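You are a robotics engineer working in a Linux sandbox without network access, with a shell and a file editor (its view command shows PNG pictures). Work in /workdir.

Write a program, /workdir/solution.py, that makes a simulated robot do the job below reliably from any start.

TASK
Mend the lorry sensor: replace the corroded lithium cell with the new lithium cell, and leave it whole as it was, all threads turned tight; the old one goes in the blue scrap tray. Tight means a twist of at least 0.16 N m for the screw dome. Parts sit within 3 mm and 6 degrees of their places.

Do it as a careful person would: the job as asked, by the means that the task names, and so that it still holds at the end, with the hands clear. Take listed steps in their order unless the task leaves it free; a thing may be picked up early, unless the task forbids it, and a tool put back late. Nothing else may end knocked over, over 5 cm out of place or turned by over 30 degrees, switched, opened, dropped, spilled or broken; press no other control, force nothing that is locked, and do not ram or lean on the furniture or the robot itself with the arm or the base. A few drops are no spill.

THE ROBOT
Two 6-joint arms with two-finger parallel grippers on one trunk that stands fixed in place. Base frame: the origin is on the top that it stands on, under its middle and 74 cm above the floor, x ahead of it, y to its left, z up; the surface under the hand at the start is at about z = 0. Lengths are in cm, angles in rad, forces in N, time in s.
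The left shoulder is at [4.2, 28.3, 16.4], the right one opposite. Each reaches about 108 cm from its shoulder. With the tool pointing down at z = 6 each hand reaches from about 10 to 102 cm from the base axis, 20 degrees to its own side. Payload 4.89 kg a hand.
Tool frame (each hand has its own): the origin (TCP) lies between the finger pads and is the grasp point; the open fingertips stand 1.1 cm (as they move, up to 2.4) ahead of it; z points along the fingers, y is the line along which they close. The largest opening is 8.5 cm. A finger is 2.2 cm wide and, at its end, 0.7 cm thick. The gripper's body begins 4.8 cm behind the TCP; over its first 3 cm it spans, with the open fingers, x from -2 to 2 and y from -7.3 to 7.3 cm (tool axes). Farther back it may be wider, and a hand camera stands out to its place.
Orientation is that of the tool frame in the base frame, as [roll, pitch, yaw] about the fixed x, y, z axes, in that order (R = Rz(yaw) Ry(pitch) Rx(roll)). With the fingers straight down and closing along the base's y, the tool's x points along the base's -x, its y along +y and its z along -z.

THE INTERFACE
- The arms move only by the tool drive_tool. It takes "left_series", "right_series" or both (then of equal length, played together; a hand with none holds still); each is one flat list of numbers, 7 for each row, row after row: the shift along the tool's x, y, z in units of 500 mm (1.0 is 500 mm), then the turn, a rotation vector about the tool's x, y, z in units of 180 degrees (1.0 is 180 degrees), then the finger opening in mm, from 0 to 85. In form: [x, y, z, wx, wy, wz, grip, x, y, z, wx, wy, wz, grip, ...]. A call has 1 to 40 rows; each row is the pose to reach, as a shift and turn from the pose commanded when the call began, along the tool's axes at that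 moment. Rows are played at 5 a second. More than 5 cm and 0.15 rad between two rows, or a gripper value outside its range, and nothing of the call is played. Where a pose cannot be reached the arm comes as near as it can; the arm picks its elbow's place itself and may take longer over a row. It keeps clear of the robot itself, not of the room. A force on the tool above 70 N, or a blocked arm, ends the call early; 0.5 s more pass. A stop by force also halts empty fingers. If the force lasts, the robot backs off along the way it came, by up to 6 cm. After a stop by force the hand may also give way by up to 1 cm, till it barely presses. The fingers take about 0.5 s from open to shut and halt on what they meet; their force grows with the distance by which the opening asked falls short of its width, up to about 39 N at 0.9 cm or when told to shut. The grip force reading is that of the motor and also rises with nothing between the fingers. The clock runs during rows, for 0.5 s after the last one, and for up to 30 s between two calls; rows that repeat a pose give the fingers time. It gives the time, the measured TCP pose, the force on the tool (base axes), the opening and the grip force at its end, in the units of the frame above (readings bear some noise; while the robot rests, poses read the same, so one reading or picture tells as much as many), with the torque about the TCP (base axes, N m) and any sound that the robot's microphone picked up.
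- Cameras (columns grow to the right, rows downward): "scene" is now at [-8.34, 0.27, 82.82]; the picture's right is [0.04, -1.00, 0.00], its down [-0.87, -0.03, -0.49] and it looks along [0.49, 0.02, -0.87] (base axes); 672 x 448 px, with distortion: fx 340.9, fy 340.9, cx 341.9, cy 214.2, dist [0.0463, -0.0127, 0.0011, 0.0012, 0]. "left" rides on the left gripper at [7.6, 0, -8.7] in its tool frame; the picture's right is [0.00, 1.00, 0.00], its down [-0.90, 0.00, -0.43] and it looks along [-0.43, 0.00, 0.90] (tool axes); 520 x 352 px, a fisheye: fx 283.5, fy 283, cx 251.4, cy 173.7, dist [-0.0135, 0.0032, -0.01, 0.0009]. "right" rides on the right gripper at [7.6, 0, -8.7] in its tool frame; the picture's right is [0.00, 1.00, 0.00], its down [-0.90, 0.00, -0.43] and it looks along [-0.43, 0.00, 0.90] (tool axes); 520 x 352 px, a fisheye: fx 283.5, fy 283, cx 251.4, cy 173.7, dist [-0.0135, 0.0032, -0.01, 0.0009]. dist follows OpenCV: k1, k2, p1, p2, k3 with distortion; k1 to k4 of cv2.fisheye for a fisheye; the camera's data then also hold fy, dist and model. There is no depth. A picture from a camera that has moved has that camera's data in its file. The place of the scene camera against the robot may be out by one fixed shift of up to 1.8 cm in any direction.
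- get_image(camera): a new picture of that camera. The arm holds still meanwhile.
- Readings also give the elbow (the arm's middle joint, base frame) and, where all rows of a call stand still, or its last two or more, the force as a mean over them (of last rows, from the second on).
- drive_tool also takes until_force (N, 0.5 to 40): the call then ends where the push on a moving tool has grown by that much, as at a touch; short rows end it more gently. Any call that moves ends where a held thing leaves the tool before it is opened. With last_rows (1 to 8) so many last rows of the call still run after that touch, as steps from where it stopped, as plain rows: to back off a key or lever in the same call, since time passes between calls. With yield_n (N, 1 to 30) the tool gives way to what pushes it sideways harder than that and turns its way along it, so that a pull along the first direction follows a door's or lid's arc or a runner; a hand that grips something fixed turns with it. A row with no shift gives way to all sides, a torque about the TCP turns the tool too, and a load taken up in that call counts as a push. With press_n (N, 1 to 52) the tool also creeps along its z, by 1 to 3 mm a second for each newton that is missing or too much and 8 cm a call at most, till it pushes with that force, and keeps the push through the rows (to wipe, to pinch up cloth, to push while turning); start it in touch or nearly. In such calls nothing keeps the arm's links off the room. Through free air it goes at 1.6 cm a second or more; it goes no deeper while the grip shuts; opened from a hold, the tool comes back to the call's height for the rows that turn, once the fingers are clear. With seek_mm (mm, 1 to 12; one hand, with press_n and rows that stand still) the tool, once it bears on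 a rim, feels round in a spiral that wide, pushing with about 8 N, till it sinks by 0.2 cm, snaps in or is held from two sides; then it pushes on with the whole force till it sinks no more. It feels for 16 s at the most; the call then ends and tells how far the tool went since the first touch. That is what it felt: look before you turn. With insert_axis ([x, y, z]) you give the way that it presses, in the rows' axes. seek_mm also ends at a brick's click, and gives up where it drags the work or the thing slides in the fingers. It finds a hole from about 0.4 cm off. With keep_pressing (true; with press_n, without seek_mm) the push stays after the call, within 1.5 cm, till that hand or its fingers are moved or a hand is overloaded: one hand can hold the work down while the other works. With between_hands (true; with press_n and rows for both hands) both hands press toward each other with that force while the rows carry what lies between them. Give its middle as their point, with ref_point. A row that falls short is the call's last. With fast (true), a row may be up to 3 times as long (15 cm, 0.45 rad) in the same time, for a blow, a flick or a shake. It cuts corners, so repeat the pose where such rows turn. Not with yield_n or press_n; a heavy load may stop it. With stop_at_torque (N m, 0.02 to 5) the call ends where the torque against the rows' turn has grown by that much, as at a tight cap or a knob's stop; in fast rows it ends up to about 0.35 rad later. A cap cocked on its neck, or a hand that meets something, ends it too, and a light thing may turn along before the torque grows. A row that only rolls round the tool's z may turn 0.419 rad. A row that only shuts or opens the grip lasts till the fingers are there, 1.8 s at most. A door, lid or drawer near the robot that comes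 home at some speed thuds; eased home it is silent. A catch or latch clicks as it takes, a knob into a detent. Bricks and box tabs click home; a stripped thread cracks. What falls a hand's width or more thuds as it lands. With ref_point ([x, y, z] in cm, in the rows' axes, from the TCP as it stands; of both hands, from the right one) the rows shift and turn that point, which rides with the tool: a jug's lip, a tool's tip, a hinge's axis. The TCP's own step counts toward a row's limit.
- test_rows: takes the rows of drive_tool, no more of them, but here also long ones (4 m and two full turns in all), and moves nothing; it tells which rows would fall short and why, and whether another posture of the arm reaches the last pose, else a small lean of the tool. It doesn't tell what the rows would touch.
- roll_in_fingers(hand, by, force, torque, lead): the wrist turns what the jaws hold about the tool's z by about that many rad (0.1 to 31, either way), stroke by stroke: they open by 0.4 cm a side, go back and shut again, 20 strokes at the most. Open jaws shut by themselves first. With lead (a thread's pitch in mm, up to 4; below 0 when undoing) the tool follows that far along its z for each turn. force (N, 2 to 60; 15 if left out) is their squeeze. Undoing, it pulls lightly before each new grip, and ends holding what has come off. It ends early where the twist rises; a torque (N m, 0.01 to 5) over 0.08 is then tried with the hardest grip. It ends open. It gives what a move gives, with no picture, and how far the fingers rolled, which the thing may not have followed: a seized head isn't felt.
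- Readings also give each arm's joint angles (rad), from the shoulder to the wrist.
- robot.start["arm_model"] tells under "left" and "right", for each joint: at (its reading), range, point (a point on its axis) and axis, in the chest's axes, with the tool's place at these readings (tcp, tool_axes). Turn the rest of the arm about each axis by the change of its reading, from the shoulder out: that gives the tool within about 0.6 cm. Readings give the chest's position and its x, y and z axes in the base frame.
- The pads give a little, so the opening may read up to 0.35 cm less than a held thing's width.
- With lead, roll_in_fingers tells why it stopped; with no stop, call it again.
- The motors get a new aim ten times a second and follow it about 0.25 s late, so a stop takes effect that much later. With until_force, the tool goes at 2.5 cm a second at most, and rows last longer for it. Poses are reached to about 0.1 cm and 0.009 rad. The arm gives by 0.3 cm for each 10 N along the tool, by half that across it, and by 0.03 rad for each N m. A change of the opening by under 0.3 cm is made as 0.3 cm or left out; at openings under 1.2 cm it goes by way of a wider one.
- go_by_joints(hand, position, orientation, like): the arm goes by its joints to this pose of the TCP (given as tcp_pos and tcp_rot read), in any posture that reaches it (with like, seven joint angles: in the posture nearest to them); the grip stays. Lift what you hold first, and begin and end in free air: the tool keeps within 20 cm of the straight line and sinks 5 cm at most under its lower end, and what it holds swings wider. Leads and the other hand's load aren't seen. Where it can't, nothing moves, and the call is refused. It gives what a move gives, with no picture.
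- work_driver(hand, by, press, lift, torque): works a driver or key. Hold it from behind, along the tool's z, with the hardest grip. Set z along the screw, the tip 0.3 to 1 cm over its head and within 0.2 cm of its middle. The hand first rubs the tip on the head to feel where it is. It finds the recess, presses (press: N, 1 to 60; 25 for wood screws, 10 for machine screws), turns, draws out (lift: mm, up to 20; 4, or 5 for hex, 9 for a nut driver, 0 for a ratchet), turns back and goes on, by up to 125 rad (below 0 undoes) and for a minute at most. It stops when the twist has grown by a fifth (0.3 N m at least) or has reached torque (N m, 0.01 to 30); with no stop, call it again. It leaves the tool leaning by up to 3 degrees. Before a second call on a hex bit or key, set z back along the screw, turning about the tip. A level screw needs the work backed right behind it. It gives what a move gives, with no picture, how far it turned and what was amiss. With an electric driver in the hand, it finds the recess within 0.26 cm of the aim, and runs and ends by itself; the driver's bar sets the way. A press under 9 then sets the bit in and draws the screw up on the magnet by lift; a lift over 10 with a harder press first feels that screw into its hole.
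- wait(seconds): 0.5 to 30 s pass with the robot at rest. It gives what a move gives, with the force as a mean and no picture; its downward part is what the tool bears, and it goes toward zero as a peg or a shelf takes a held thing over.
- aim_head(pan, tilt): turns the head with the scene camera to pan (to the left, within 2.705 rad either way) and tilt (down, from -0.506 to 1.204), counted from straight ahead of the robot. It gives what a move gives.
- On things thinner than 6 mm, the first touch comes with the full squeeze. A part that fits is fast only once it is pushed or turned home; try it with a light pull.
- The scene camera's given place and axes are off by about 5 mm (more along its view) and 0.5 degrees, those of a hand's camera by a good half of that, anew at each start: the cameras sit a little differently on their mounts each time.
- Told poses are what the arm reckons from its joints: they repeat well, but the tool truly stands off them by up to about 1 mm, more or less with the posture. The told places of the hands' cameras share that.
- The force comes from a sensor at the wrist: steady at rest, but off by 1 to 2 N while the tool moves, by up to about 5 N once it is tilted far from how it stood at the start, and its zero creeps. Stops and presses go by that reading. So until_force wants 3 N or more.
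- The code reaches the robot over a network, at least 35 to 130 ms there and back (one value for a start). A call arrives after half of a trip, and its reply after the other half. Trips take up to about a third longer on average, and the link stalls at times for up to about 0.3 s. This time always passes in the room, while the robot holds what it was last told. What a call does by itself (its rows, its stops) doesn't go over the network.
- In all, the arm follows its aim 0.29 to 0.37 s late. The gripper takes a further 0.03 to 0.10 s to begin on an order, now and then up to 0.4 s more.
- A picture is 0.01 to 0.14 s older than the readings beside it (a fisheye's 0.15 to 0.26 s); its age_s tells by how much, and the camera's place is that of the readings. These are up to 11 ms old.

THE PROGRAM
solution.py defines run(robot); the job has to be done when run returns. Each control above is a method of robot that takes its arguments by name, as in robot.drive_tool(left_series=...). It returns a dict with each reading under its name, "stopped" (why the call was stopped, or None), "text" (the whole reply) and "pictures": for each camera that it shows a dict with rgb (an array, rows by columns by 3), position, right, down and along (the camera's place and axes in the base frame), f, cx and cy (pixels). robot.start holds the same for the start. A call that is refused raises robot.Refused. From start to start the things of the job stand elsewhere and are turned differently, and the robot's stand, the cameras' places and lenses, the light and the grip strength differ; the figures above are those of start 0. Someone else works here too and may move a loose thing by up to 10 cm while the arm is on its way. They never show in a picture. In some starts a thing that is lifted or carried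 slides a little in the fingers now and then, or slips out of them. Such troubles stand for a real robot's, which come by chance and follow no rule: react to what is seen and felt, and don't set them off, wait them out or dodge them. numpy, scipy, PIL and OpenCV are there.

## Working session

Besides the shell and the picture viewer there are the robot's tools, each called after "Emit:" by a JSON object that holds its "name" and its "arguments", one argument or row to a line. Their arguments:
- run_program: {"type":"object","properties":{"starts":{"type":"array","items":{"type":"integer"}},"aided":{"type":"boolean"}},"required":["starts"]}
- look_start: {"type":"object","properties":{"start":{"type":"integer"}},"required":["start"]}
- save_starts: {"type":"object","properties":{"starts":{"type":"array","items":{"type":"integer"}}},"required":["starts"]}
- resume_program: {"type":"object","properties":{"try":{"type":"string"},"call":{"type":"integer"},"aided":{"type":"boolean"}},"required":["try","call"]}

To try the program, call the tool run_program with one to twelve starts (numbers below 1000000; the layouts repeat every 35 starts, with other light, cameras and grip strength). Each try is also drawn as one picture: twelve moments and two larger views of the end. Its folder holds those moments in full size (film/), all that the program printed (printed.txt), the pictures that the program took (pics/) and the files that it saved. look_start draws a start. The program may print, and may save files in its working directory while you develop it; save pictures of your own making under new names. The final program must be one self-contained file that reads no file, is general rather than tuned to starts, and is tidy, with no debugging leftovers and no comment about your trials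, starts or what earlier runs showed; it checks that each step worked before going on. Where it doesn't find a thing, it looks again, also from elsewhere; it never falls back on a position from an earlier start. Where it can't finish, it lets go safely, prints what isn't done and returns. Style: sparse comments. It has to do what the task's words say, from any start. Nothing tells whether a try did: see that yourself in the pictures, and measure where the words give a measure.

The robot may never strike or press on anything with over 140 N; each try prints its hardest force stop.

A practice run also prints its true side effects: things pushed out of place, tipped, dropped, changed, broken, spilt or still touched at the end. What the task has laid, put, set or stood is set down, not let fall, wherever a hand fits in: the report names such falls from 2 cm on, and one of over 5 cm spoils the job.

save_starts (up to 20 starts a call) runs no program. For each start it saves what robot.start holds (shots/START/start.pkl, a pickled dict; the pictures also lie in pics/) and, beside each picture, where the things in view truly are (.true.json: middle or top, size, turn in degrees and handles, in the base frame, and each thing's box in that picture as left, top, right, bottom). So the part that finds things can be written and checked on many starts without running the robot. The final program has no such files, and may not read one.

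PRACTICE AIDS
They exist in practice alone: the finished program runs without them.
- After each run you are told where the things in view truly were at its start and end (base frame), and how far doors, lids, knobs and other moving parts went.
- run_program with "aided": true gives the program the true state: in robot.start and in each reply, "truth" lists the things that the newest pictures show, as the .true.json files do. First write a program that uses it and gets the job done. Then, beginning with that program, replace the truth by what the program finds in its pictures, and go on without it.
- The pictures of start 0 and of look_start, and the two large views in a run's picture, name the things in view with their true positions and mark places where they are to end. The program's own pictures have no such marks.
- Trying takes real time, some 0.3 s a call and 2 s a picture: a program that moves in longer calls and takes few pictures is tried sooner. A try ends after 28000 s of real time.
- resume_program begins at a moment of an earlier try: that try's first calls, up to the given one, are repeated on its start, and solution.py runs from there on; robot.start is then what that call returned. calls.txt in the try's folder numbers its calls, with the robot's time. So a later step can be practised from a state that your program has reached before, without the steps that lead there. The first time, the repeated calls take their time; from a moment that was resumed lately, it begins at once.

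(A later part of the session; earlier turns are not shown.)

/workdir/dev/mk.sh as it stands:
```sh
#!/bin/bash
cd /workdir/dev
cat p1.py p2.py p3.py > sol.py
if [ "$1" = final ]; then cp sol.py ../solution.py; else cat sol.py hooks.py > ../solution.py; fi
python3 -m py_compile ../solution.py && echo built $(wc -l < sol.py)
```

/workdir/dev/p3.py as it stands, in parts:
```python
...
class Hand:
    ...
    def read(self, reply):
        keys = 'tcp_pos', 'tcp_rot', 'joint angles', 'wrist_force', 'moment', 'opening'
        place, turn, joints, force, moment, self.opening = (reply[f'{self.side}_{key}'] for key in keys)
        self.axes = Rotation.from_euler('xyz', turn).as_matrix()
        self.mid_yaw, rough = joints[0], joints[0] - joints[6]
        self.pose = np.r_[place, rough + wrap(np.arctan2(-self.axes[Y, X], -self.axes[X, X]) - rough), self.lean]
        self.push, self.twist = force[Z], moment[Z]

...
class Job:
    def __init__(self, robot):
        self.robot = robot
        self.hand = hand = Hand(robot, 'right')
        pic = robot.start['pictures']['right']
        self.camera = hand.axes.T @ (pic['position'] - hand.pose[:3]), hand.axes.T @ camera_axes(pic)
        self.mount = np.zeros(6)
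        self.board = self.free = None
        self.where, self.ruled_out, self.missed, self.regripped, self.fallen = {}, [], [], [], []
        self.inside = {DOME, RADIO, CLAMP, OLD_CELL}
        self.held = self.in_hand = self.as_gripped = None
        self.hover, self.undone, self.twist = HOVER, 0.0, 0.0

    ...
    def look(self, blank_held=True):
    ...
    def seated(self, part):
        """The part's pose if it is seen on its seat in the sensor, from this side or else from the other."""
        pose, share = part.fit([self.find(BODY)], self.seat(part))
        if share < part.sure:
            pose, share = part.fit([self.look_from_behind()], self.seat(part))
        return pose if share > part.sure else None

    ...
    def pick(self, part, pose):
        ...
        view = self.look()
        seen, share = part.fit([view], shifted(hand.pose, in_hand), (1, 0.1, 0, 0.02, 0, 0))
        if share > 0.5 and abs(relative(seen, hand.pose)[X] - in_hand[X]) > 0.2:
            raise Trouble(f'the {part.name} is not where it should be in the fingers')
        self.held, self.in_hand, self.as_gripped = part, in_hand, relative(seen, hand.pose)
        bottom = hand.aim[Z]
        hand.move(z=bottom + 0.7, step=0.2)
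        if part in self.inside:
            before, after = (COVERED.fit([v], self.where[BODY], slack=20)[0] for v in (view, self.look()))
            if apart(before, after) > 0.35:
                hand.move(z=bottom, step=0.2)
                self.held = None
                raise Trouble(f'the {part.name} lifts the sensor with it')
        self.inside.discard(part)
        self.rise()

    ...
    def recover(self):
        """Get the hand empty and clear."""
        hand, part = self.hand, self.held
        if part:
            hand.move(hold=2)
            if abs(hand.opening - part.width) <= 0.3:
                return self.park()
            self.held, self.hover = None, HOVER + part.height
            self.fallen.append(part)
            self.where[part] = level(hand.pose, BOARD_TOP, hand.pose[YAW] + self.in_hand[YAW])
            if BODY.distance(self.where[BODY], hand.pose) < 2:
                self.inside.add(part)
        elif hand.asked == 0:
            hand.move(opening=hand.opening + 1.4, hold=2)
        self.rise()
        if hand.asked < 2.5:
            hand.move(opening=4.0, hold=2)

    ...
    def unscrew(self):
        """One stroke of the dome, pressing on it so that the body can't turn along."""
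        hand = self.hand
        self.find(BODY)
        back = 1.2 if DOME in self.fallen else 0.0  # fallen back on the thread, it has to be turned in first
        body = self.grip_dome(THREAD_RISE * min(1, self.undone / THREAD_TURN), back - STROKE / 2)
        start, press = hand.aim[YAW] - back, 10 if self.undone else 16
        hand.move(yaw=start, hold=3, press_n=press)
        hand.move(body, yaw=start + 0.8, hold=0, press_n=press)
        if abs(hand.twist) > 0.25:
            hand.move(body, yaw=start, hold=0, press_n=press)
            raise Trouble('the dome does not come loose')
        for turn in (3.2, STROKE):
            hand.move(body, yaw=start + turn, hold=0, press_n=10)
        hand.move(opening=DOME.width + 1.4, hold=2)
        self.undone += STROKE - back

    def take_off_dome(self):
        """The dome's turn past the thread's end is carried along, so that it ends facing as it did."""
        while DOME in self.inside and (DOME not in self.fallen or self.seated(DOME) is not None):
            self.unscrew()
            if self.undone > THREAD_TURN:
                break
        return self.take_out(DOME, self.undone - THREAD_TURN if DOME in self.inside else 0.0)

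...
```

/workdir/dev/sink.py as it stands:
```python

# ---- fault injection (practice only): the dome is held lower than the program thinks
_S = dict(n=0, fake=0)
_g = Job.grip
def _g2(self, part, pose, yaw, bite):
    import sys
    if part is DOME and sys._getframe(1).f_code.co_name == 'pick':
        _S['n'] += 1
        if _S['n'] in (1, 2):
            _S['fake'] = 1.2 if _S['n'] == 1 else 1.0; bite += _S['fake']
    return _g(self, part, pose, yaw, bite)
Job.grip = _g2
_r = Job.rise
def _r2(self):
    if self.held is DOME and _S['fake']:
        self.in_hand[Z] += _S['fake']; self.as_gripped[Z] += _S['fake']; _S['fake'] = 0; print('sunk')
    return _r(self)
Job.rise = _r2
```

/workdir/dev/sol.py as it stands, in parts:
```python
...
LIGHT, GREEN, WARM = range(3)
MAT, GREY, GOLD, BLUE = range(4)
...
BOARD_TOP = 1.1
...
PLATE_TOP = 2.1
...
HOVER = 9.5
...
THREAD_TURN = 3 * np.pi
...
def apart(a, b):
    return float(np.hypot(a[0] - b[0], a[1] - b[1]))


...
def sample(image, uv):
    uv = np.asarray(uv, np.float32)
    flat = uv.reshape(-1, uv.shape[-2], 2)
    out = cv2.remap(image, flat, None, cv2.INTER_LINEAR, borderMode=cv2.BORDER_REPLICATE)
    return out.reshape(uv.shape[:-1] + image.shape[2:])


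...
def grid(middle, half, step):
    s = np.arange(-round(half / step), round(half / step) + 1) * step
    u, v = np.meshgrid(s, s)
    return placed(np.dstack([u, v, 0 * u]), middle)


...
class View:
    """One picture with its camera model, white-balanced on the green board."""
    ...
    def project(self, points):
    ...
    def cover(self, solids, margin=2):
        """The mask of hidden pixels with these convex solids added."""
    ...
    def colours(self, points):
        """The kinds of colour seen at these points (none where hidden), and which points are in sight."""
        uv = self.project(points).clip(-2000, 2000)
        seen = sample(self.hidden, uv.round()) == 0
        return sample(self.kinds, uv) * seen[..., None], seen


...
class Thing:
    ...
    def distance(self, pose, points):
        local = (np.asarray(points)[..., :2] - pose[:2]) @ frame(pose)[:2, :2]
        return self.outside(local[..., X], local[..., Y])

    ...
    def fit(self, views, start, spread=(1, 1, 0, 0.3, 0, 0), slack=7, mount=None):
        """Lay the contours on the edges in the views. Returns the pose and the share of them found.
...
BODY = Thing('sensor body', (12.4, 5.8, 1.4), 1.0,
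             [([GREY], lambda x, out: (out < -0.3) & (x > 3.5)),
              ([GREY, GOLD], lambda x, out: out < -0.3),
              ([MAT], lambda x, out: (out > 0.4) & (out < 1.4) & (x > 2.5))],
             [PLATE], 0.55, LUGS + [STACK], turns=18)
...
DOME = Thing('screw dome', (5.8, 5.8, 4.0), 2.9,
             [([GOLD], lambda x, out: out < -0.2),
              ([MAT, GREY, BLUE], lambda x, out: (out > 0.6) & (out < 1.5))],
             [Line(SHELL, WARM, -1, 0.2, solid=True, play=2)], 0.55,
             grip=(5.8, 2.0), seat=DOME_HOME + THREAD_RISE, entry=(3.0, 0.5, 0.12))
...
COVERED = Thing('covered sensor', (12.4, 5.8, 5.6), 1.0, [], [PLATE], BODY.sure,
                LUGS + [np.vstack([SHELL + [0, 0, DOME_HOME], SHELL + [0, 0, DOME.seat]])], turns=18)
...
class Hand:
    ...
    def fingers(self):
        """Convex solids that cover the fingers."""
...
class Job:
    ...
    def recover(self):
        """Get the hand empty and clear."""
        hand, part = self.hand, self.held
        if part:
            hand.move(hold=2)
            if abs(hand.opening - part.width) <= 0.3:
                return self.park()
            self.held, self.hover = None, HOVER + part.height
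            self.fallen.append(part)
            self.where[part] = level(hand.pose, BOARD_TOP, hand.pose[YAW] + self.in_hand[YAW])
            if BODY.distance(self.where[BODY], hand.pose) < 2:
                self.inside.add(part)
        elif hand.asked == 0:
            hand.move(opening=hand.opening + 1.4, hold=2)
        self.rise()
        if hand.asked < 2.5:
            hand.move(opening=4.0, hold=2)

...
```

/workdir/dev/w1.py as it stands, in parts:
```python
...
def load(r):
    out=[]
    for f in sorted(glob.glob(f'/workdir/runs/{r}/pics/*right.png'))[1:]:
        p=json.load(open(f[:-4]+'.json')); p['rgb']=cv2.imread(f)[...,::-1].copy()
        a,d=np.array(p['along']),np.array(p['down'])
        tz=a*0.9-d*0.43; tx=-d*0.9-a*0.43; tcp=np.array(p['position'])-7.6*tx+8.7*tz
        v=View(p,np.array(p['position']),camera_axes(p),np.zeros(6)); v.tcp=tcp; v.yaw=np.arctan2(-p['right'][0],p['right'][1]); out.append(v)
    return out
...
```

View /tmp/m.png

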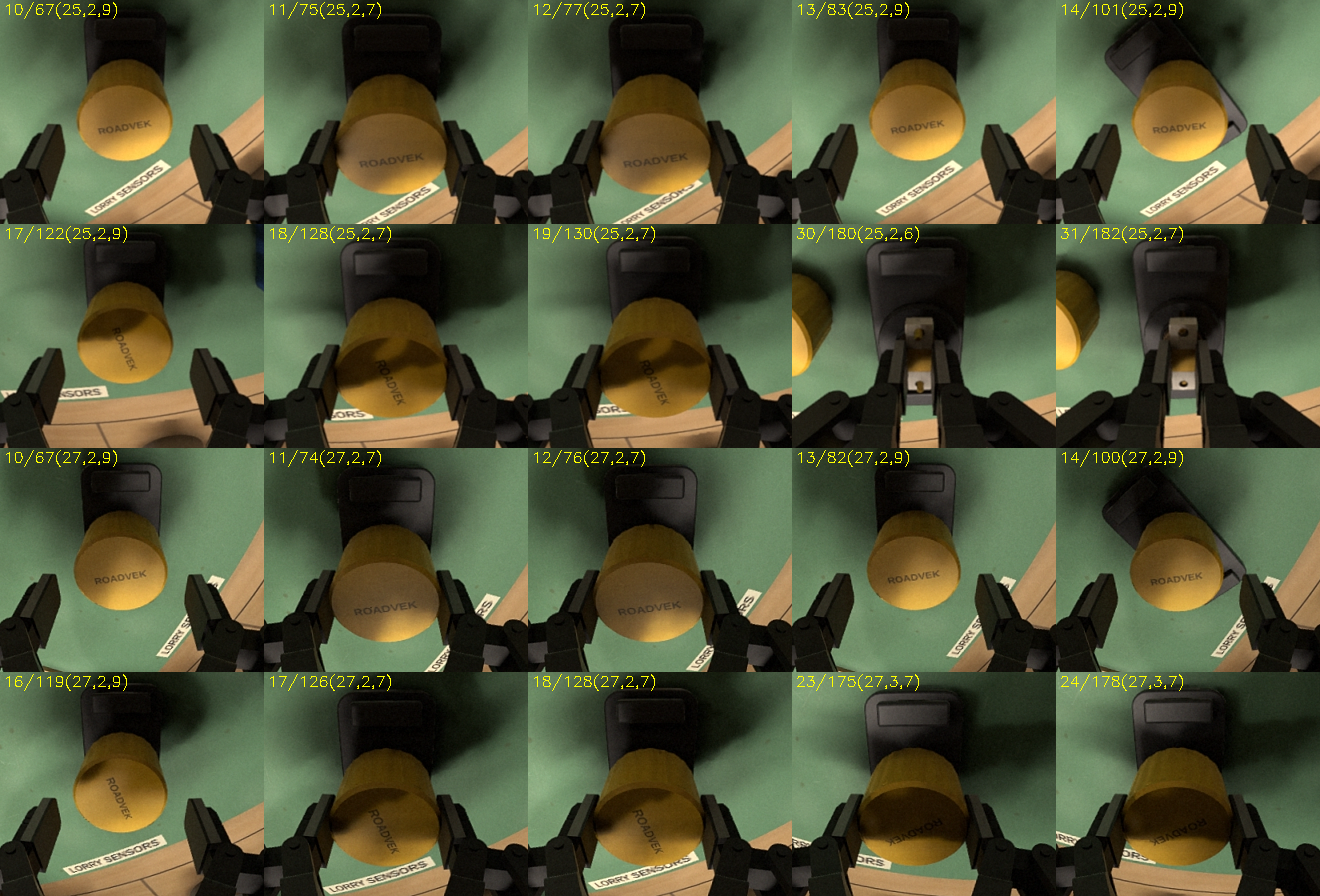

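```bash
cd /workdir/dev && cat lift.py; grep -l "lifts the sensor" ../runs/*/log.txt; grep -c LIFT ../runs/*/log.txt | grep -v ":0"; cat > lift2.py <<'E'
import sys,glob,pickle,numpy as np,cv2
from sol import *
np.set_printoptions(precision=2,suppress=True,linewidth=200)
class H(Hand):
    def __init__(s,d): s.pose=np.r_[d['pose'][0],0,0,0]; s.axes=d['pose'][1]; s.opening=d['op']
def view(d,pic=None):
    v=View(pic or d['pic'],*d['told'],d['mount']); v.hidden=v.cover(H(d).fingers(),3); return v
def pairs(pre):
    for r in sorted(sum((glob.glob(f'/workdir/runs/{p}*/data.pkl') for p in pre),[])):
        D=pickle.load(open(r,'rb'))
        for i in range(len(D)-1):
            a,b=D[i],D[i+1]
            dz=b['pose'][0]-a['pose'][0]
            if b['held'] and not a['held'] and np.hypot(*dz[:2])<0.3 and 0.4<dz[2]<0.9:
                yield r.split('/')[-2],i,a,b
def zfit(a,b,body):
    p,s0=COVERED.fit([a],body,slack=4)
    q,s1=COVERED.fit([b],p,(0,0,1,0,0,0),7)
    return q[Z]-p[Z],s0,s1
def alike(a,b,body):
    pts=grid(body+[0,0,PLATE_TOP-BOARD_TOP,0,0,0],6.6,0.05)
    m=(BODY.distance(body,pts)<0.3)&(np.linalg.norm(pts-body[:3],axis=-1)>4)&a.colours(pts)[1]
    m&=a.colours(pts)[0][...,GOLD]<0.1
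    def hp(v,p):
        im=sample(np.log(v.linear[...,LIGHT]+2),v.project(p)); return (cv2.GaussianBlur(im,(0,0),1)-cv2.GaussianBlur(im,(0,0),3))
    A=hp(a,pts)
    out=[]
    for d in (0,b.eye-a.eye):
        mm=m&b.colours(pts+d)[1]
        out.append(np.corrcoef(A[mm],hp(b,pts+d)[mm])[0,1])
    return out
if __name__=='__main__':
  for r,i,a,b in pairs(sys.argv[1:]):
    va,vb,vf=view(a),view(b),view(b,a['pic']); body=a['where']['sensor body']
    print(r,i,b['held'][:6],np.array(zfit(va,vb,body)),'fake',np.array(zfit(va,vf,body))[[0,2]])
E
python3 lift2.py 038 039 041
```

```text
import glob,re,sys,numpy as np
out=[]
for p in sys.argv[1:]:
  for f in sorted(glob.glob(f'/workdir/runs/{p}*/log.txt')):
    L=[[float(x) for x in re.findall(r'-?\d+\.\d*',l.split('LIFT')[1])] for l in open(f) if 'LIFT' in l]
    out+=[(round(float(np.hypot(a[0]-b[0],a[1]-b[1])),2),min(a[4],b[4]),f[-11:-8]) for a,b in zip(L[::2],L[1::2])]
print(len(out),sorted(out)[-6:],sorted(out,key=lambda o:o[1])[:4])
../runs/041_start326/log.txt
../runs/039_start201/log.txt:10
../runs/039_start204/log.txt:8
../runs/039_start205/log.txt:10
../runs/039_start306/log.txt:10
../runs/039_start319/log.txt:10
../runs/039_start320/log.txt:10
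../runs/041_start326/log.txt:20
../runs/041_start332/log.txt:8
039_start201 11 screw  [-0.12  0.95  0.69] fake [0.59 0.69]
039_start201 16 screw  [-0.05  0.97  0.98] fake [0.53 0.97]
039_start201 22 radio  [-0.03  0.94  0.98] fake [0.65 0.95]
039_start201 36 cell c [-0.03  0.97  0.98] fake [0.67 0.9 ]
039_start201 42 corrod [-0.04  0.93  0.97] fake [0.65 0.97]
039_start204 11 screw  [0.03 0.91 0.87] fake [0.69 0.92]
039_start204 18 screw  [-0.05  0.9   0.99] fake [0.61 0.92]
039_start204 34 cell c [0.03 0.93 0.93] fake [0.71 0.94]
039_start204 40 corrod [0.11 0.9  0.77] fake [0.73 0.72]
039_start205 11 screw  [-0.03  0.92  0.93] fake [0.63 0.97]
039_start205 16 screw  [-0.04  0.98  0.97] fake [0.73 0.92]
039_start205 22 radio  [0.02 1.   0.86] fake [0.57 0.79]
039_start205 32 cell c [-0.09  0.97  0.94] fake [0.67 0.97]
039_start205 38 corrod [0.03 0.91 0.84] fake [0.77 0.78]
039_start306 11 screw  [0.04 1.   0.94] fake [0.69 0.92]
039_start306 16 screw  [0.09 0.94 0.89] fake [0.71 0.75]
039_start306 22 radio  [-0.07  0.97  0.95] fake [0.48 0.79]
039_start306 37 cell c [-0.    0.9   0.94] fake [0.67 0.9 ]
039_start306 43 corrod [-0.02  0.99  0.94] fake [0.62 0.97]
039_start319 11 screw  [0.02 0.92 0.94] fake [0.64 0.87]
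039_start319 16 screw  [-0.07  0.97  0.96] fake [0.58 0.97]
039_start319 22 radio  [-0.11  0.98  0.91] fake [0.6  0.71]
039_start319 32 cell c [-0.02  0.98  0.94] fake [0.66 0.97]
039_start319 38 corrod [0.04 0.92 0.81] fake [0.71 0.69]
039_start320 11 screw  [-0.01  0.95  0.95] fake [0.65 0.95]
039_start320 16 screw  [0.13 0.98 0.81] fake [0.85 0.66]
039_start320 22 radio  [0.03 0.94 0.97] fake [0.75 0.94]
039_start320 32 cell c [-0.14  1.    0.87] fake [0.42 0.61]
039_start320 38 corrod [0.04 1.   0.95] fake [0.68 0.98]
041_start326 11 screw  [0.09 0.83 0.62] fake [0.67 0.68]
041_start326 17 screw  [-0.08  0.64  0.67] fake [0.6  0.67]
041_start326 23 radio  [0.05 0.72 0.72] fake [0.67 0.67]
041_start326 26 radio  [0.1  0.7  0.62] fake [0.86 0.61]
041_start326 32 cell c [0.   0.62 0.77] fake [0.67 0.57]
041_start326 35 cell c [-0.03  0.62  0.66] fake [0.69 0.62]
041_start326 38 cell c [-0.17  0.61  0.73] fake [0.67 0.63]
041_start326 44 corrod [-0.07  0.53  0.62] fake [0.57 0.57]
041_start326 47 corrod [0.04 0.57 0.6 ] fake [0.65 0.53]
041_start326 50 corrod [-0.04  0.51  0.54] fake [0.6  0.52]
041_start332 11 screw  [-0.05  0.79  0.71] fake [0.36 0.44]
041_start332 17 radio  [-0.08  0.86  0.8 ] fake [0.57 0.83]
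041_start332 23 cell c [-0.03  0.78  0.73] fake [0.66 0.75]
041_start332 29 corrod [-0.02  0.69  0.77] fake [0.64 0.7 ]
```

```bash
cd /workdir/dev && cat ed.py && python3 - <<'E'
s=open('p3.py').read()
def sub(a,b):
    global s
    assert s.count(a)==1,(a,s.count(a)); s=s.replace(a,b)
sub("""            before, after = (COVERED.fit([v], self.where[BODY], slack=20)[0] for v in (view, self.look()))
            if apart(before, after) > 0.35:
""","""            before = COVERED.fit([view], self.where[BODY], slack=4)[0]
            after, share = COVERED.fit([self.look()], before, (0, 0, 1, 0, 0, 0))
            if share > 0.5 and after[Z] - before[Z] > 0.4:
""")
sub("self.where, self.ruled_out, self.missed, self.regripped, self.fallen = {}, [], [], [], []","self.where, self.ruled_out, self.missed, self.regripped = {}, [], [], []")
sub("            self.fallen.append(part)\n","")
sub("back = 1.2 if DOME in self.fallen else 0.0  # fallen back on the thread, it has to be turned in first",
    "back = 1.2 if self.undone > THREAD_TURN else 0.0  # once back on the thread, it has to be turned in first")
sub("(DOME not in self.fallen or self.seated(DOME) is not None)","(self.undone < THREAD_TURN or self.seated(DOME) is not None)")
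open('p3.py','w').write(s)
E
grep -n fallen p3.py inject*.py sink.py; ./mk.sh
```

```text
def sub(f,a,b,n=1):
    s=open(f).read(); assert s.count(a)==n,(a,s.count(a))
    open(f,'w').write(s.replace(a,b))
def between(f,a,b,new):
    s=open(f).read(); i=s.index(a); j=s.index(b,i); open(f,'w').write(s[:i]+new+s[j:])
p3.py:236:        """The part's pose if it has fallen on the sensor."""
p3.py:275:            if part in self.fallen and BODY.distance(self.where[BODY], self.where[part]) < 5:
built 1028
```

Emit:
{"name": "run_program", "arguments": {
  "starts": [326,332,325,330,331,333,335,328],
  "aided": true
}}

```text
start 326: the program ran to its end; ended at 138 s after 68 calls; force stops 0; side effects: none; picture: runs/042_start326/film.png
truly, at the start (base frame, cm): lorry sensor body middle [25.2, 2.2, 3.2], turned -49.0 degrees; new lithium cell middle [37.5, -3.1, 2.3], turned -91.0 degrees; screw dome middle [25.2, 2.2, 4.4], turned -49.0 degrees; blue scrap tray top [29.2, -13.9, 1.5], turned -91.0 degrees; lorry sensor leaflet middle [59.8, 9.0, 13.3], turned -90.0 degrees; green parts board middle [31.8, 12.1, 1.0], turned -91.0 degrees; scrap tray middle [29.2, -13.9, 2.3], turned -91.0 degrees
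truly, at the end (base frame, cm): lorry sensor body middle [25.2, 2.3, 3.2], turned -48.0 degrees; new lithium cell middle [37.5, -3.1, 2.3], turned -91.0 degrees; cell clamp middle [25.2, 2.3, 4.3], turned -48.0 degrees; round radio board middle [25.2, 2.3, 5.2], turned -48.0 degrees; screw dome middle [32.9, 6.8, 3.2], turned -126.0 degrees; blue scrap tray top [29.2, -13.9, 1.5], turned -91.0 degrees; green parts board middle [31.8, 12.1, 1.0], turned -91.0 degrees; scrap tray middle [29.2, -13.9, 2.3], turned -91.0 degrees; lorry sensor leaflet middle [59.8, 9.0, 13.3], turned -90.0 degrees
CRASH AttributeError("'Job' object has no attribute 'fallen'") [('g', 1048), ('locate', 676)]
t=138 pics 14

start 332: the program ran to its end; ended at 137 s after 68 calls; force stops 0; side effects: none; picture: runs/042_start332/film.png
truly, at the start (base frame, cm): lorry sensor body middle [26.7, 2.4, 3.2], turned -70.0 degrees; new lithium cell middle [37.9, -5.3, 2.3], turned -89.0 degrees; screw dome middle [26.7, 2.4, 4.4], turned -70.0 degrees; blue scrap tray top [30.0, -16.3, 1.5], turned -89.0 degrees; lorry sensor leaflet middle [59.8, 9.0, 13.3], turned -90.0 degrees; scrap tray middle [30.0, -16.3, 2.3], turned -89.0 degrees; green parts board middle [31.7, 9.7, 1.0], turned -89.0 degrees
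truly, at the end (base frame, cm): lorry sensor body middle [26.8, 2.4, 3.2], turned -70.0 degrees; new lithium cell middle [37.9, -5.3, 2.3], turned -89.0 degrees; cell clamp middle [26.8, 2.4, 4.3], turned -70.0 degrees; round radio board middle [26.8, 2.4, 5.2], turned -70.0 degrees; screw dome middle [35.4, 4.6, 3.2], turned -149.0 degrees; blue scrap tray top [30.0, -16.3, 1.5], turned -89.0 degrees; green parts board middle [31.7, 9.7, 1.0], turned -89.0 degrees; scrap tray middle [30.0, -16.3, 2.3], turned -89.0 degrees; lorry sensor leaflet middle [59.8, 9.0, 13.3], turned -90.0 degrees
CRASH AttributeError("'Job' object has no attribute 'fallen'") [('g', 1048), ('locate', 676)]
t=137 pics 14

start 325: the program ran to its end; ended at 136 s after 67 calls; force stops 0; side effects: none; picture: runs/042_start325/film.png
truly, at the start (base frame, cm): lorry sensor body middle [42.3, 5.4, 3.2], turned -114.0 degrees; new lithium cell middle [39.0, -6.0, 2.3], turned -90.0 degrees; screw dome middle [42.3, 5.4, 4.4], turned -114.0 degrees; blue scrap tray top [29.4, -0.5, 1.5], turned 150.0 degrees; lorry sensor leaflet middle [59.8, 9.0, 13.3], turned -90.0 degrees; scrap tray middle [29.4, -0.5, 2.3], turned 150.0 degrees
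truly, at the end (base frame, cm): lorry sensor body middle [42.4, 5.4, 3.2], turned -114.0 degrees; new lithium cell middle [39.0, -6.0, 2.3], turned -90.0 degrees; cell clamp middle [42.3, 5.4, 4.3], turned -114.0 degrees; round radio board middle [42.3, 5.4, 5.2], turned -114.0 degrees; screw dome middle [33.9, 9.0, 3.2], turned 168.0 degrees; blue scrap tray top [29.4, -0.5, 1.5], turned 150.0 degrees; green parts board middle [33.0, 9.0, 1.0], turned -90.0 degrees; scrap tray middle [29.4, -0.5, 2.3], turned 150.0 degrees; lorry sensor leaflet middle [59.8, 9.0, 13.3], turned -90.0 degrees
CRASH AttributeError("'Job' object has no attribute 'fallen'") [('g', 1048), ('locate', 676)]
t=136 pics 14

start 330: the program ran to its end; ended at 140 s after 68 calls; force stops 0; side effects: none; picture: runs/042_start330/film.png
truly, at the start (base frame, cm): lorry sensor body middle [37.2, -1.6, 3.2], turned -84.0 degrees; new lithium cell middle [39.0, -11.0, 2.3], turned -90.0 degrees; screw dome middle [37.2, -1.6, 4.4], turned -84.0 degrees; blue scrap tray top [31.0, -22.0, 1.5], turned -90.0 degrees; lorry sensor leaflet middle [59.8, 4.0, 13.3], turned -90.0 degrees; scrap tray middle [31.0, -22.0, 2.3], turned -90.0 degrees; green parts board middle [33.0, 4.0, 1.0], turned -90.0 degrees
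truly, at the end (base frame, cm): lorry sensor body middle [37.2, -1.5, 3.2], turned -84.0 degrees; new lithium cell middle [39.0, -11.0, 2.3], turned -90.0 degrees; cell clamp middle [37.2, -1.5, 4.3], turned -84.0 degrees; round radio board middle [37.3, -1.5, 5.2], turned -84.0 degrees; screw dome middle [28.4, -3.5, 3.2], turned -163.0 degrees; blue scrap tray top [31.0, -22.0, 1.5], turned -90.0 degrees; green parts board middle [33.0, 4.0, 1.0], turned -90.0 degrees; scrap tray middle [31.0, -22.0, 2.3], turned -90.0 degrees; lorry sensor leaflet middle [59.8, 4.0, 13.3], turned -90.0 degrees
CRASH AttributeError("'Job' object has no attribute 'fallen'") [('g', 1048), ('locate', 676)]
t=140 pics 14

start 331: the program ran to its end; ended at 139 s after 68 calls; force stops 0; side effects: none; picture: runs/042_start331/film.png
truly, at the start (base frame, cm): lorry sensor body middle [24.3, 5.8, 3.2], turned -56.0 degrees; new lithium cell middle [38.1, -8.8, 2.3], turned -89.0 degrees; screw dome middle [24.3, 5.8, 4.4], turned -56.0 degrees; blue scrap tray top [30.3, -19.9, 1.5], turned -89.0 degrees; lorry sensor leaflet middle [59.8, 9.0, 13.3], turned -90.0 degrees; scrap tray middle [30.3, -19.9, 2.3], turned -89.0 degrees; green parts board middle [31.9, 6.1, 1.0], turned -89.0 degrees
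truly, at the end (base frame, cm): lorry sensor body middle [24.2, 5.9, 3.2], turned -55.0 degrees; new lithium cell middle [38.1, -8.8, 2.3], turned -89.0 degrees; cell clamp middle [24.3, 5.9, 4.3], turned -55.0 degrees; round radio board middle [24.3, 5.9, 5.2], turned -55.0 degrees; screw dome middle [32.9, 9.1, 3.2], turned -134.0 degrees; blue scrap tray top [30.3, -19.9, 1.5], turned -89.0 degrees; green parts board middle [31.9, 6.1, 1.0], turned -89.0 degrees; lorry sensor leaflet middle [59.8, 9.0, 13.3], turned -90.0 degrees; scrap tray middle [30.3, -19.9, 2.3], turned -89.0 degrees
CRASH AttributeError("'Job' object has no attribute 'fallen'") [('g', 1048), ('locate', 676)]
t=139 pics 14

start 333: the program ran to its end; ended at 127 s after 65 calls; force stops 0; side effects: none; picture: runs/042_start333/film.png
truly, at the start (base frame, cm): lorry sensor body middle [32.7, 11.4, 3.2], turned -130.0 degrees; new lithium cell middle [37.1, -8.8, 2.3], turned -89.0 degrees; screw dome middle [32.7, 11.4, 4.4], turned -130.0 degrees; blue scrap tray top [29.4, -20.0, 1.5], turned -89.0 degrees; lorry sensor leaflet middle [59.6, 10.3, 13.3], turned -90.0 degrees; scrap tray middle [29.4, -20.0, 2.3], turned -89.0 degrees; green parts board middle [30.8, 6.0, 1.0], turned -89.0 degrees
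truly, at the end (base frame, cm): lorry sensor body middle [32.7, 11.4, 3.2], turned -129.0 degrees; new lithium cell middle [37.1, -8.8, 2.3], turned -89.0 degrees; cell clamp middle [32.7, 11.4, 4.3], turned -129.0 degrees; round radio board middle [32.7, 11.4, 5.2], turned -129.0 degrees; screw dome middle [39.4, 5.4, 3.2], turned 152.0 degrees; blue scrap tray top [29.4, -20.0, 1.5], turned -89.0 degrees; green parts board middle [30.8, 6.0, 1.0], turned -89.0 degrees; lorry sensor leaflet middle [59.6, 10.3, 13.3], turned -90.0 degrees; scrap tray middle [29.4, -20.0, 2.3], turned -89.0 degrees
CRASH AttributeError("'Job' object has no attribute 'fallen'") [('g', 1048), ('locate', 676)]
t=126 pics 14

start 335: the program ran to its end; ended at 130 s after 67 calls; force stops 0; side effects: none; picture: runs/042_start335/film.png
truly, at the start (base frame, cm): lorry sensor body middle [26.8, 0.6, 3.2], turned -119.0 degrees; new lithium cell middle [37.9, -8.2, 2.3], turned -90.0 degrees; screw dome middle [26.8, 0.6, 4.4], turned -119.0 degrees; blue scrap tray top [30.0, -19.2, 1.5], turned -90.0 degrees; lorry sensor leaflet middle [59.8, 4.0, 13.3], turned -90.0 degrees; scrap tray middle [30.0, -19.2, 2.3], turned -90.0 degrees; green parts board middle [31.8, 6.8, 1.0], turned -90.0 degrees
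truly, at the end (base frame, cm): lorry sensor body middle [26.7, 0.6, 3.2], turned -119.0 degrees; new lithium cell middle [37.9, -8.2, 2.3], turned -90.0 degrees; cell clamp middle [26.7, 0.6, 4.3], turned -118.0 degrees; round radio board middle [26.7, 0.6, 5.2], turned -118.0 degrees; screw dome middle [36.5, -0.5, 3.2], turned 160.0 degrees; blue scrap tray top [30.0, -19.2, 1.5], turned -90.0 degrees; green parts board middle [31.8, 6.8, 1.0], turned -90.0 degrees; scrap tray middle [30.0, -19.2, 2.3], turned -90.0 degrees; lorry sensor leaflet middle [59.8, 4.0, 13.3], turned -90.0 degrees
CRASH AttributeError("'Job' object has no attribute 'fallen'") [('g', 1048), ('locate', 676)]
t=130 pics 14

start 328: the program ran to its end; ended at 134 s after 74 calls; force stops 0; side effects: none; picture: runs/042_start328/film.png
truly, at the start (base frame, cm): lorry sensor body middle [26.6, 10.4, 3.2], turned -96.0 degrees; new lithium cell middle [39.0, -6.0, 2.3], turned -90.0 degrees; screw dome middle [26.6, 10.4, 4.4], turned -96.0 degrees; blue scrap tray top [29.1, -4.9, 1.5], turned -118.0 degrees; lorry sensor leaflet middle [59.8, 9.0, 13.3], turned -90.0 degrees; scrap tray middle [29.1, -4.9, 2.3], turned -118.0 degrees
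truly, at the end (base frame, cm): lorry sensor body middle [26.7, 10.4, 3.2], turned -95.0 degrees; new lithium cell middle [39.0, -6.0, 2.3], turned -90.0 degrees; cell clamp middle [26.7, 10.4, 4.3], turned -95.0 degrees; round radio board middle [26.7, 10.4, 5.2], turned -95.0 degrees; screw dome middle [38.4, 7.1, 3.2], turned -174.0 degrees; corroded lithium cell middle [26.7, 10.4, 3.5], turned -95.0 degrees; blue scrap tray top [29.1, -4.9, 1.5], turned -118.0 degrees; green parts board middle [33.0, 9.0, 1.0], turned -90.0 degrees; scrap tray middle [29.1, -4.9, 2.3], turned -118.0 degrees; lorry sensor leaflet middle [59.8, 9.0, 13.3], turned -90.0 degrees
CRASH AttributeError("'Job' object has no attribute 'fallen'") [('g', 1048), ('locate', 676)]
t=134 pics 17
```

```bash
cd /workdir/dev && python3 - <<'E'
from ed import sub
sub('p3.py',"self.where, self.ruled_out, self.missed, self.regripped = {}, [], [], []","self.where, self.ruled_out, self.missed, self.regripped, self.fallen = {}, [], [], [], []")
sub('p3.py',"            self.held, self.hover = None, HOVER + part.height\n","            self.held, self.hover = None, HOVER + part.height\n            self.fallen.append(part)\n")
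E
sed -n 266,296p p3.py; ./mk.sh; python3 -m pyflakes sol.py 2>&1 | head
```

```text
            pose[YAW] += lettering(views[0], pose)
        return pose

    def locate(self, part):
        """The pose of a part, in the sensor or loose."""
        pose = self.seated(part) if part in self.inside else None
        if pose is None:
            if part in self.inside:
                self.where[part] = level(self.where[BODY], BOARD_TOP, self.where[BODY][YAW])
            if part in self.fallen and BODY.distance(self.where[BODY], self.where[part]) < 5:
                pose = self.perched(part)
            pose = self.lying(part) if pose is None else pose
            self.inside.discard(part)
        self.where[part] = level(pose, pose[Z], pose[YAW])
        self.hover = max(HOVER, pose[Z] + part.height + 2.7)
        return pose

    def calibrate(self):
        """Find how the hand's camera sits on its mount, from views all round the closed sensor."""
        body, views = self.where[BODY], []
        for z, turn in ((16, 0.8), (HOVER, 0.8), (HOVER, 2.4), (16, 2.4), (16, -0.8), (HOVER, -0.8), (HOVER, -2.4)):
            self.hand.move(body, z, self.hand.mid_yaw + turn, 8.5)
            views.append(self.look())
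        mount = np.zeros(6)
        pose, share = CLOSED.fit(views, body, (5, 5, 0, 1, 0, 0), 12, mount)
        if share < CLOSED.sure or min(CLOSED.fit([view], pose, slack=2)[1] for view in views) < 0.5:
            raise Trouble('the views of the sensor do not agree')
        self.mount, self.where[BODY] = mount, pose

    # Moving

built 1029
python3.13: No module named pyflakes
```

Emit:
{"name": "run_program", "arguments": {
  "starts": [326,332,330,331,333,335],
  "aided": true
}}

```text
start 326: the program ran to its end; ended at 488 s after 288 calls; force stops 0; side effects: none; picture: runs/043_start326/film.png
truly, at the start (base frame, cm): lorry sensor body middle [25.2, 2.2, 3.2], turned -49.0 degrees; new lithium cell middle [37.5, -3.1, 2.3], turned -91.0 degrees; screw dome middle [25.2, 2.2, 4.4], turned -49.0 degrees; blue scrap tray top [29.2, -13.9, 1.5], turned -91.0 degrees; lorry sensor leaflet middle [59.8, 9.0, 13.3], turned -90.0 degrees; green parts board middle [31.8, 12.1, 1.0], turned -91.0 degrees; scrap tray middle [29.2, -13.9, 2.3], turned -91.0 degrees
truly, at the end (base frame, cm): lorry sensor body middle [25.2, 2.5, 3.2], turned -46.0 degrees; new lithium cell middle [25.2, 2.5, 3.5], turned -48.0 degrees; screw dome middle [25.2, 2.5, 4.4], turned -47.0 degrees; corroded lithium cell middle [29.1, -13.9, 1.9], turned -48.0 degrees; blue scrap tray top [29.2, -13.8, 1.5], turned -91.0 degrees; scrap tray middle [29.2, -13.8, 2.3], turned -91.0 degrees; green parts board middle [31.8, 12.1, 1.0], turned -91.0 degrees; lorry sensor leaflet middle [59.8, 9.0, 13.3], turned -90.0 degrees
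The sensor is mended, its dome tightened to 0.44 N m; the corroded cell is in the tray.
t=488 pics 68

start 332: the program ran to its end; ended at 468 s after 282 calls; force stops 0; side effects: none; picture: runs/043_start332/film.png
truly, at the start (base frame, cm): lorry sensor body middle [26.7, 2.4, 3.2], turned -70.0 degrees; new lithium cell middle [37.9, -5.3, 2.3], turned -89.0 degrees; screw dome middle [26.7, 2.4, 4.4], turned -70.0 degrees; blue scrap tray top [30.0, -16.3, 1.5], turned -89.0 degrees; lorry sensor leaflet middle [59.8, 9.0, 13.3], turned -90.0 degrees; scrap tray middle [30.0, -16.3, 2.3], turned -89.0 degrees; green parts board middle [31.7, 9.7, 1.0], turned -89.0 degrees
truly, at the end (base frame, cm): lorry sensor body middle [26.8, 2.7, 3.2], turned -67.0 degrees; new lithium cell middle [26.7, 2.7, 3.5], turned -67.0 degrees; screw dome middle [26.8, 2.7, 4.4], turned -68.0 degrees; corroded lithium cell middle [30.0, -17.0, 1.9], turned -69.0 degrees; blue scrap tray top [30.0, -16.3, 1.5], turned -89.0 degrees; scrap tray middle [30.0, -16.3, 2.3], turned -89.0 degrees; green parts board middle [31.7, 9.7, 1.0], turned -89.0 degrees; lorry sensor leaflet middle [59.8, 9.0, 13.3], turned -90.0 degrees
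The sensor is mended, its dome tightened to 0.45 N m; the corroded cell is in the tray.
t=468 pics 67

start 330: the program ran to its end; ended at 473 s after 282 calls; force stops 0; side effects: none; picture: runs/043_start330/film.png
truly, at the start (base frame, cm): lorry sensor body middle [37.2, -1.6, 3.2], turned -84.0 degrees; new lithium cell middle [39.0, -11.0, 2.3], turned -90.0 degrees; screw dome middle [37.2, -1.6, 4.4], turned -84.0 degrees; blue scrap tray top [31.0, -22.0, 1.5], turned -90.0 degrees; lorry sensor leaflet middle [59.8, 4.0, 13.3], turned -90.0 degrees; scrap tray middle [31.0, -22.0, 2.3], turned -90.0 degrees; green parts board middle [33.0, 4.0, 1.0], turned -90.0 degrees
truly, at the end (base frame, cm): lorry sensor body middle [37.5, -1.5, 3.2], turned -82.0 degrees; new lithium cell middle [37.5, -1.5, 3.5], turned -82.0 degrees; screw dome middle [37.5, -1.5, 4.4], turned -81.0 degrees; corroded lithium cell middle [31.0, -22.1, 1.9], turned -84.0 degrees; blue scrap tray top [31.0, -22.0, 1.5], turned -90.0 degrees; scrap tray middle [31.0, -22.0, 2.3], turned -90.0 degrees; green parts board middle [33.0, 4.0, 1.0], turned -90.0 degrees; lorry sensor leaflet middle [59.8, 4.0, 13.3], turned -90.0 degrees
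The sensor is mended, its dome tightened to 0.44 N m; the corroded cell is in the tray.
t=473 pics 66

start 331: the program ran to its end; ended at 498 s after 297 calls; force stops 0; side effects: none; picture: runs/043_start331/film.png
truly, at the start (base frame, cm): lorry sensor body middle [24.3, 5.8, 3.2], turned -56.0 degrees; new lithium cell middle [38.1, -8.8, 2.3], turned -89.0 degrees; screw dome middle [24.3, 5.8, 4.4], turned -56.0 degrees; blue scrap tray top [30.3, -19.9, 1.5], turned -89.0 degrees; lorry sensor leaflet middle [59.8, 9.0, 13.3], turned -90.0 degrees; scrap tray middle [30.3, -19.9, 2.3], turned -89.0 degrees; green parts board middle [31.9, 6.1, 1.0], turned -89.0 degrees
truly, at the end (base frame, cm): lorry sensor body middle [24.3, 6.2, 3.2], turned -54.0 degrees; new lithium cell middle [24.3, 6.2, 3.5], turned -53.0 degrees; screw dome middle [24.3, 6.2, 4.4], turned -53.0 degrees; corroded lithium cell middle [30.4, -19.9, 1.9], turned -55.0 degrees; blue scrap tray top [30.3, -19.9, 1.5], turned -89.0 degrees; scrap tray middle [30.3, -19.9, 2.3], turned -89.0 degrees; green parts board middle [31.9, 6.1, 1.0], turned -89.0 degrees; lorry sensor leaflet middle [59.8, 9.0, 13.3], turned -90.0 degrees
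The sensor is mended, its dome tightened to 0.55 N m; the corroded cell is in the tray.
t=498 pics 67

start 333: the program ran to its end; ended at 463 s after 291 calls; force stops 0; side effects: none; picture: runs/043_start333/film.png
truly, at the start (base frame, cm): lorry sensor body middle [32.7, 11.4, 3.2], turned -130.0 degrees; new lithium cell middle [37.1, -8.8, 2.3], turned -89.0 degrees; screw dome middle [32.7, 11.4, 4.4], turned -130.0 degrees; blue scrap tray top [29.4, -20.0, 1.5], turned -89.0 degrees; lorry sensor leaflet middle [59.6, 10.3, 13.3], turned -90.0 degrees; scrap tray middle [29.4, -20.0, 2.3], turned -89.0 degrees; green parts board middle [30.8, 6.0, 1.0], turned -89.0 degrees
truly, at the end (base frame, cm): lorry sensor body middle [32.7, 11.5, 3.2], turned -127.0 degrees; new lithium cell middle [32.7, 11.4, 3.5], turned -126.0 degrees; screw dome middle [32.7, 11.5, 4.4], turned -126.0 degrees; corroded lithium cell middle [29.2, -20.1, 1.9], turned -129.0 degrees; blue scrap tray top [29.4, -20.0, 1.5], turned -89.0 degrees; scrap tray middle [29.4, -20.0, 2.3], turned -89.0 degrees; green parts board middle [30.9, 6.1, 1.0], turned -89.0 degrees; lorry sensor leaflet middle [59.6, 10.3, 13.3], turned -90.0 degrees
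t=268 TROUBLE the fingers did not close on the cell clamp
t=332 TROUBLE stopped in row 8 (right hand): the held thing left the tool; the commanded pose is now the measured one
The sensor is mended, its dome tightened to 0.45 N m; the corroded cell is in the tray.
t=463 pics 71

start 335: the program ran to its end; ended at 451 s after 286 calls; force stops 0; side effects: none; picture: runs/043_start335/film.png
truly, at the start (base frame, cm): lorry sensor body middle [26.8, 0.6, 3.2], turned -119.0 degrees; new lithium cell middle [37.9, -8.2, 2.3], turned -90.0 degrees; screw dome middle [26.8, 0.6, 4.4], turned -119.0 degrees; blue scrap tray top [30.0, -19.2, 1.5], turned -90.0 degrees; lorry sensor leaflet middle [59.8, 4.0, 13.3], turned -90.0 degrees; scrap tray middle [30.0, -19.2, 2.3], turned -90.0 degrees; green parts board middle [31.8, 6.8, 1.0], turned -90.0 degrees
truly, at the end (base frame, cm): lorry sensor body middle [26.7, 0.5, 3.2], turned -116.0 degrees; new lithium cell middle [26.7, 0.5, 3.5], turned -116.0 degrees; screw dome middle [26.7, 0.5, 4.4], turned -116.0 degrees; corroded lithium cell middle [30.0, -19.0, 1.9], turned -119.0 degrees; blue scrap tray top [30.0, -19.2, 1.5], turned -90.0 degrees; scrap tray middle [30.0, -19.2, 2.3], turned -90.0 degrees; green parts board middle [31.8, 6.8, 1.0], turned -90.0 degrees; lorry sensor leaflet middle [59.8, 4.0, 13.3], turned -90.0 degrees
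The sensor is mended, its dome tightened to 0.52 N m; the corroded cell is in the tray.
t=451 pics 67
```

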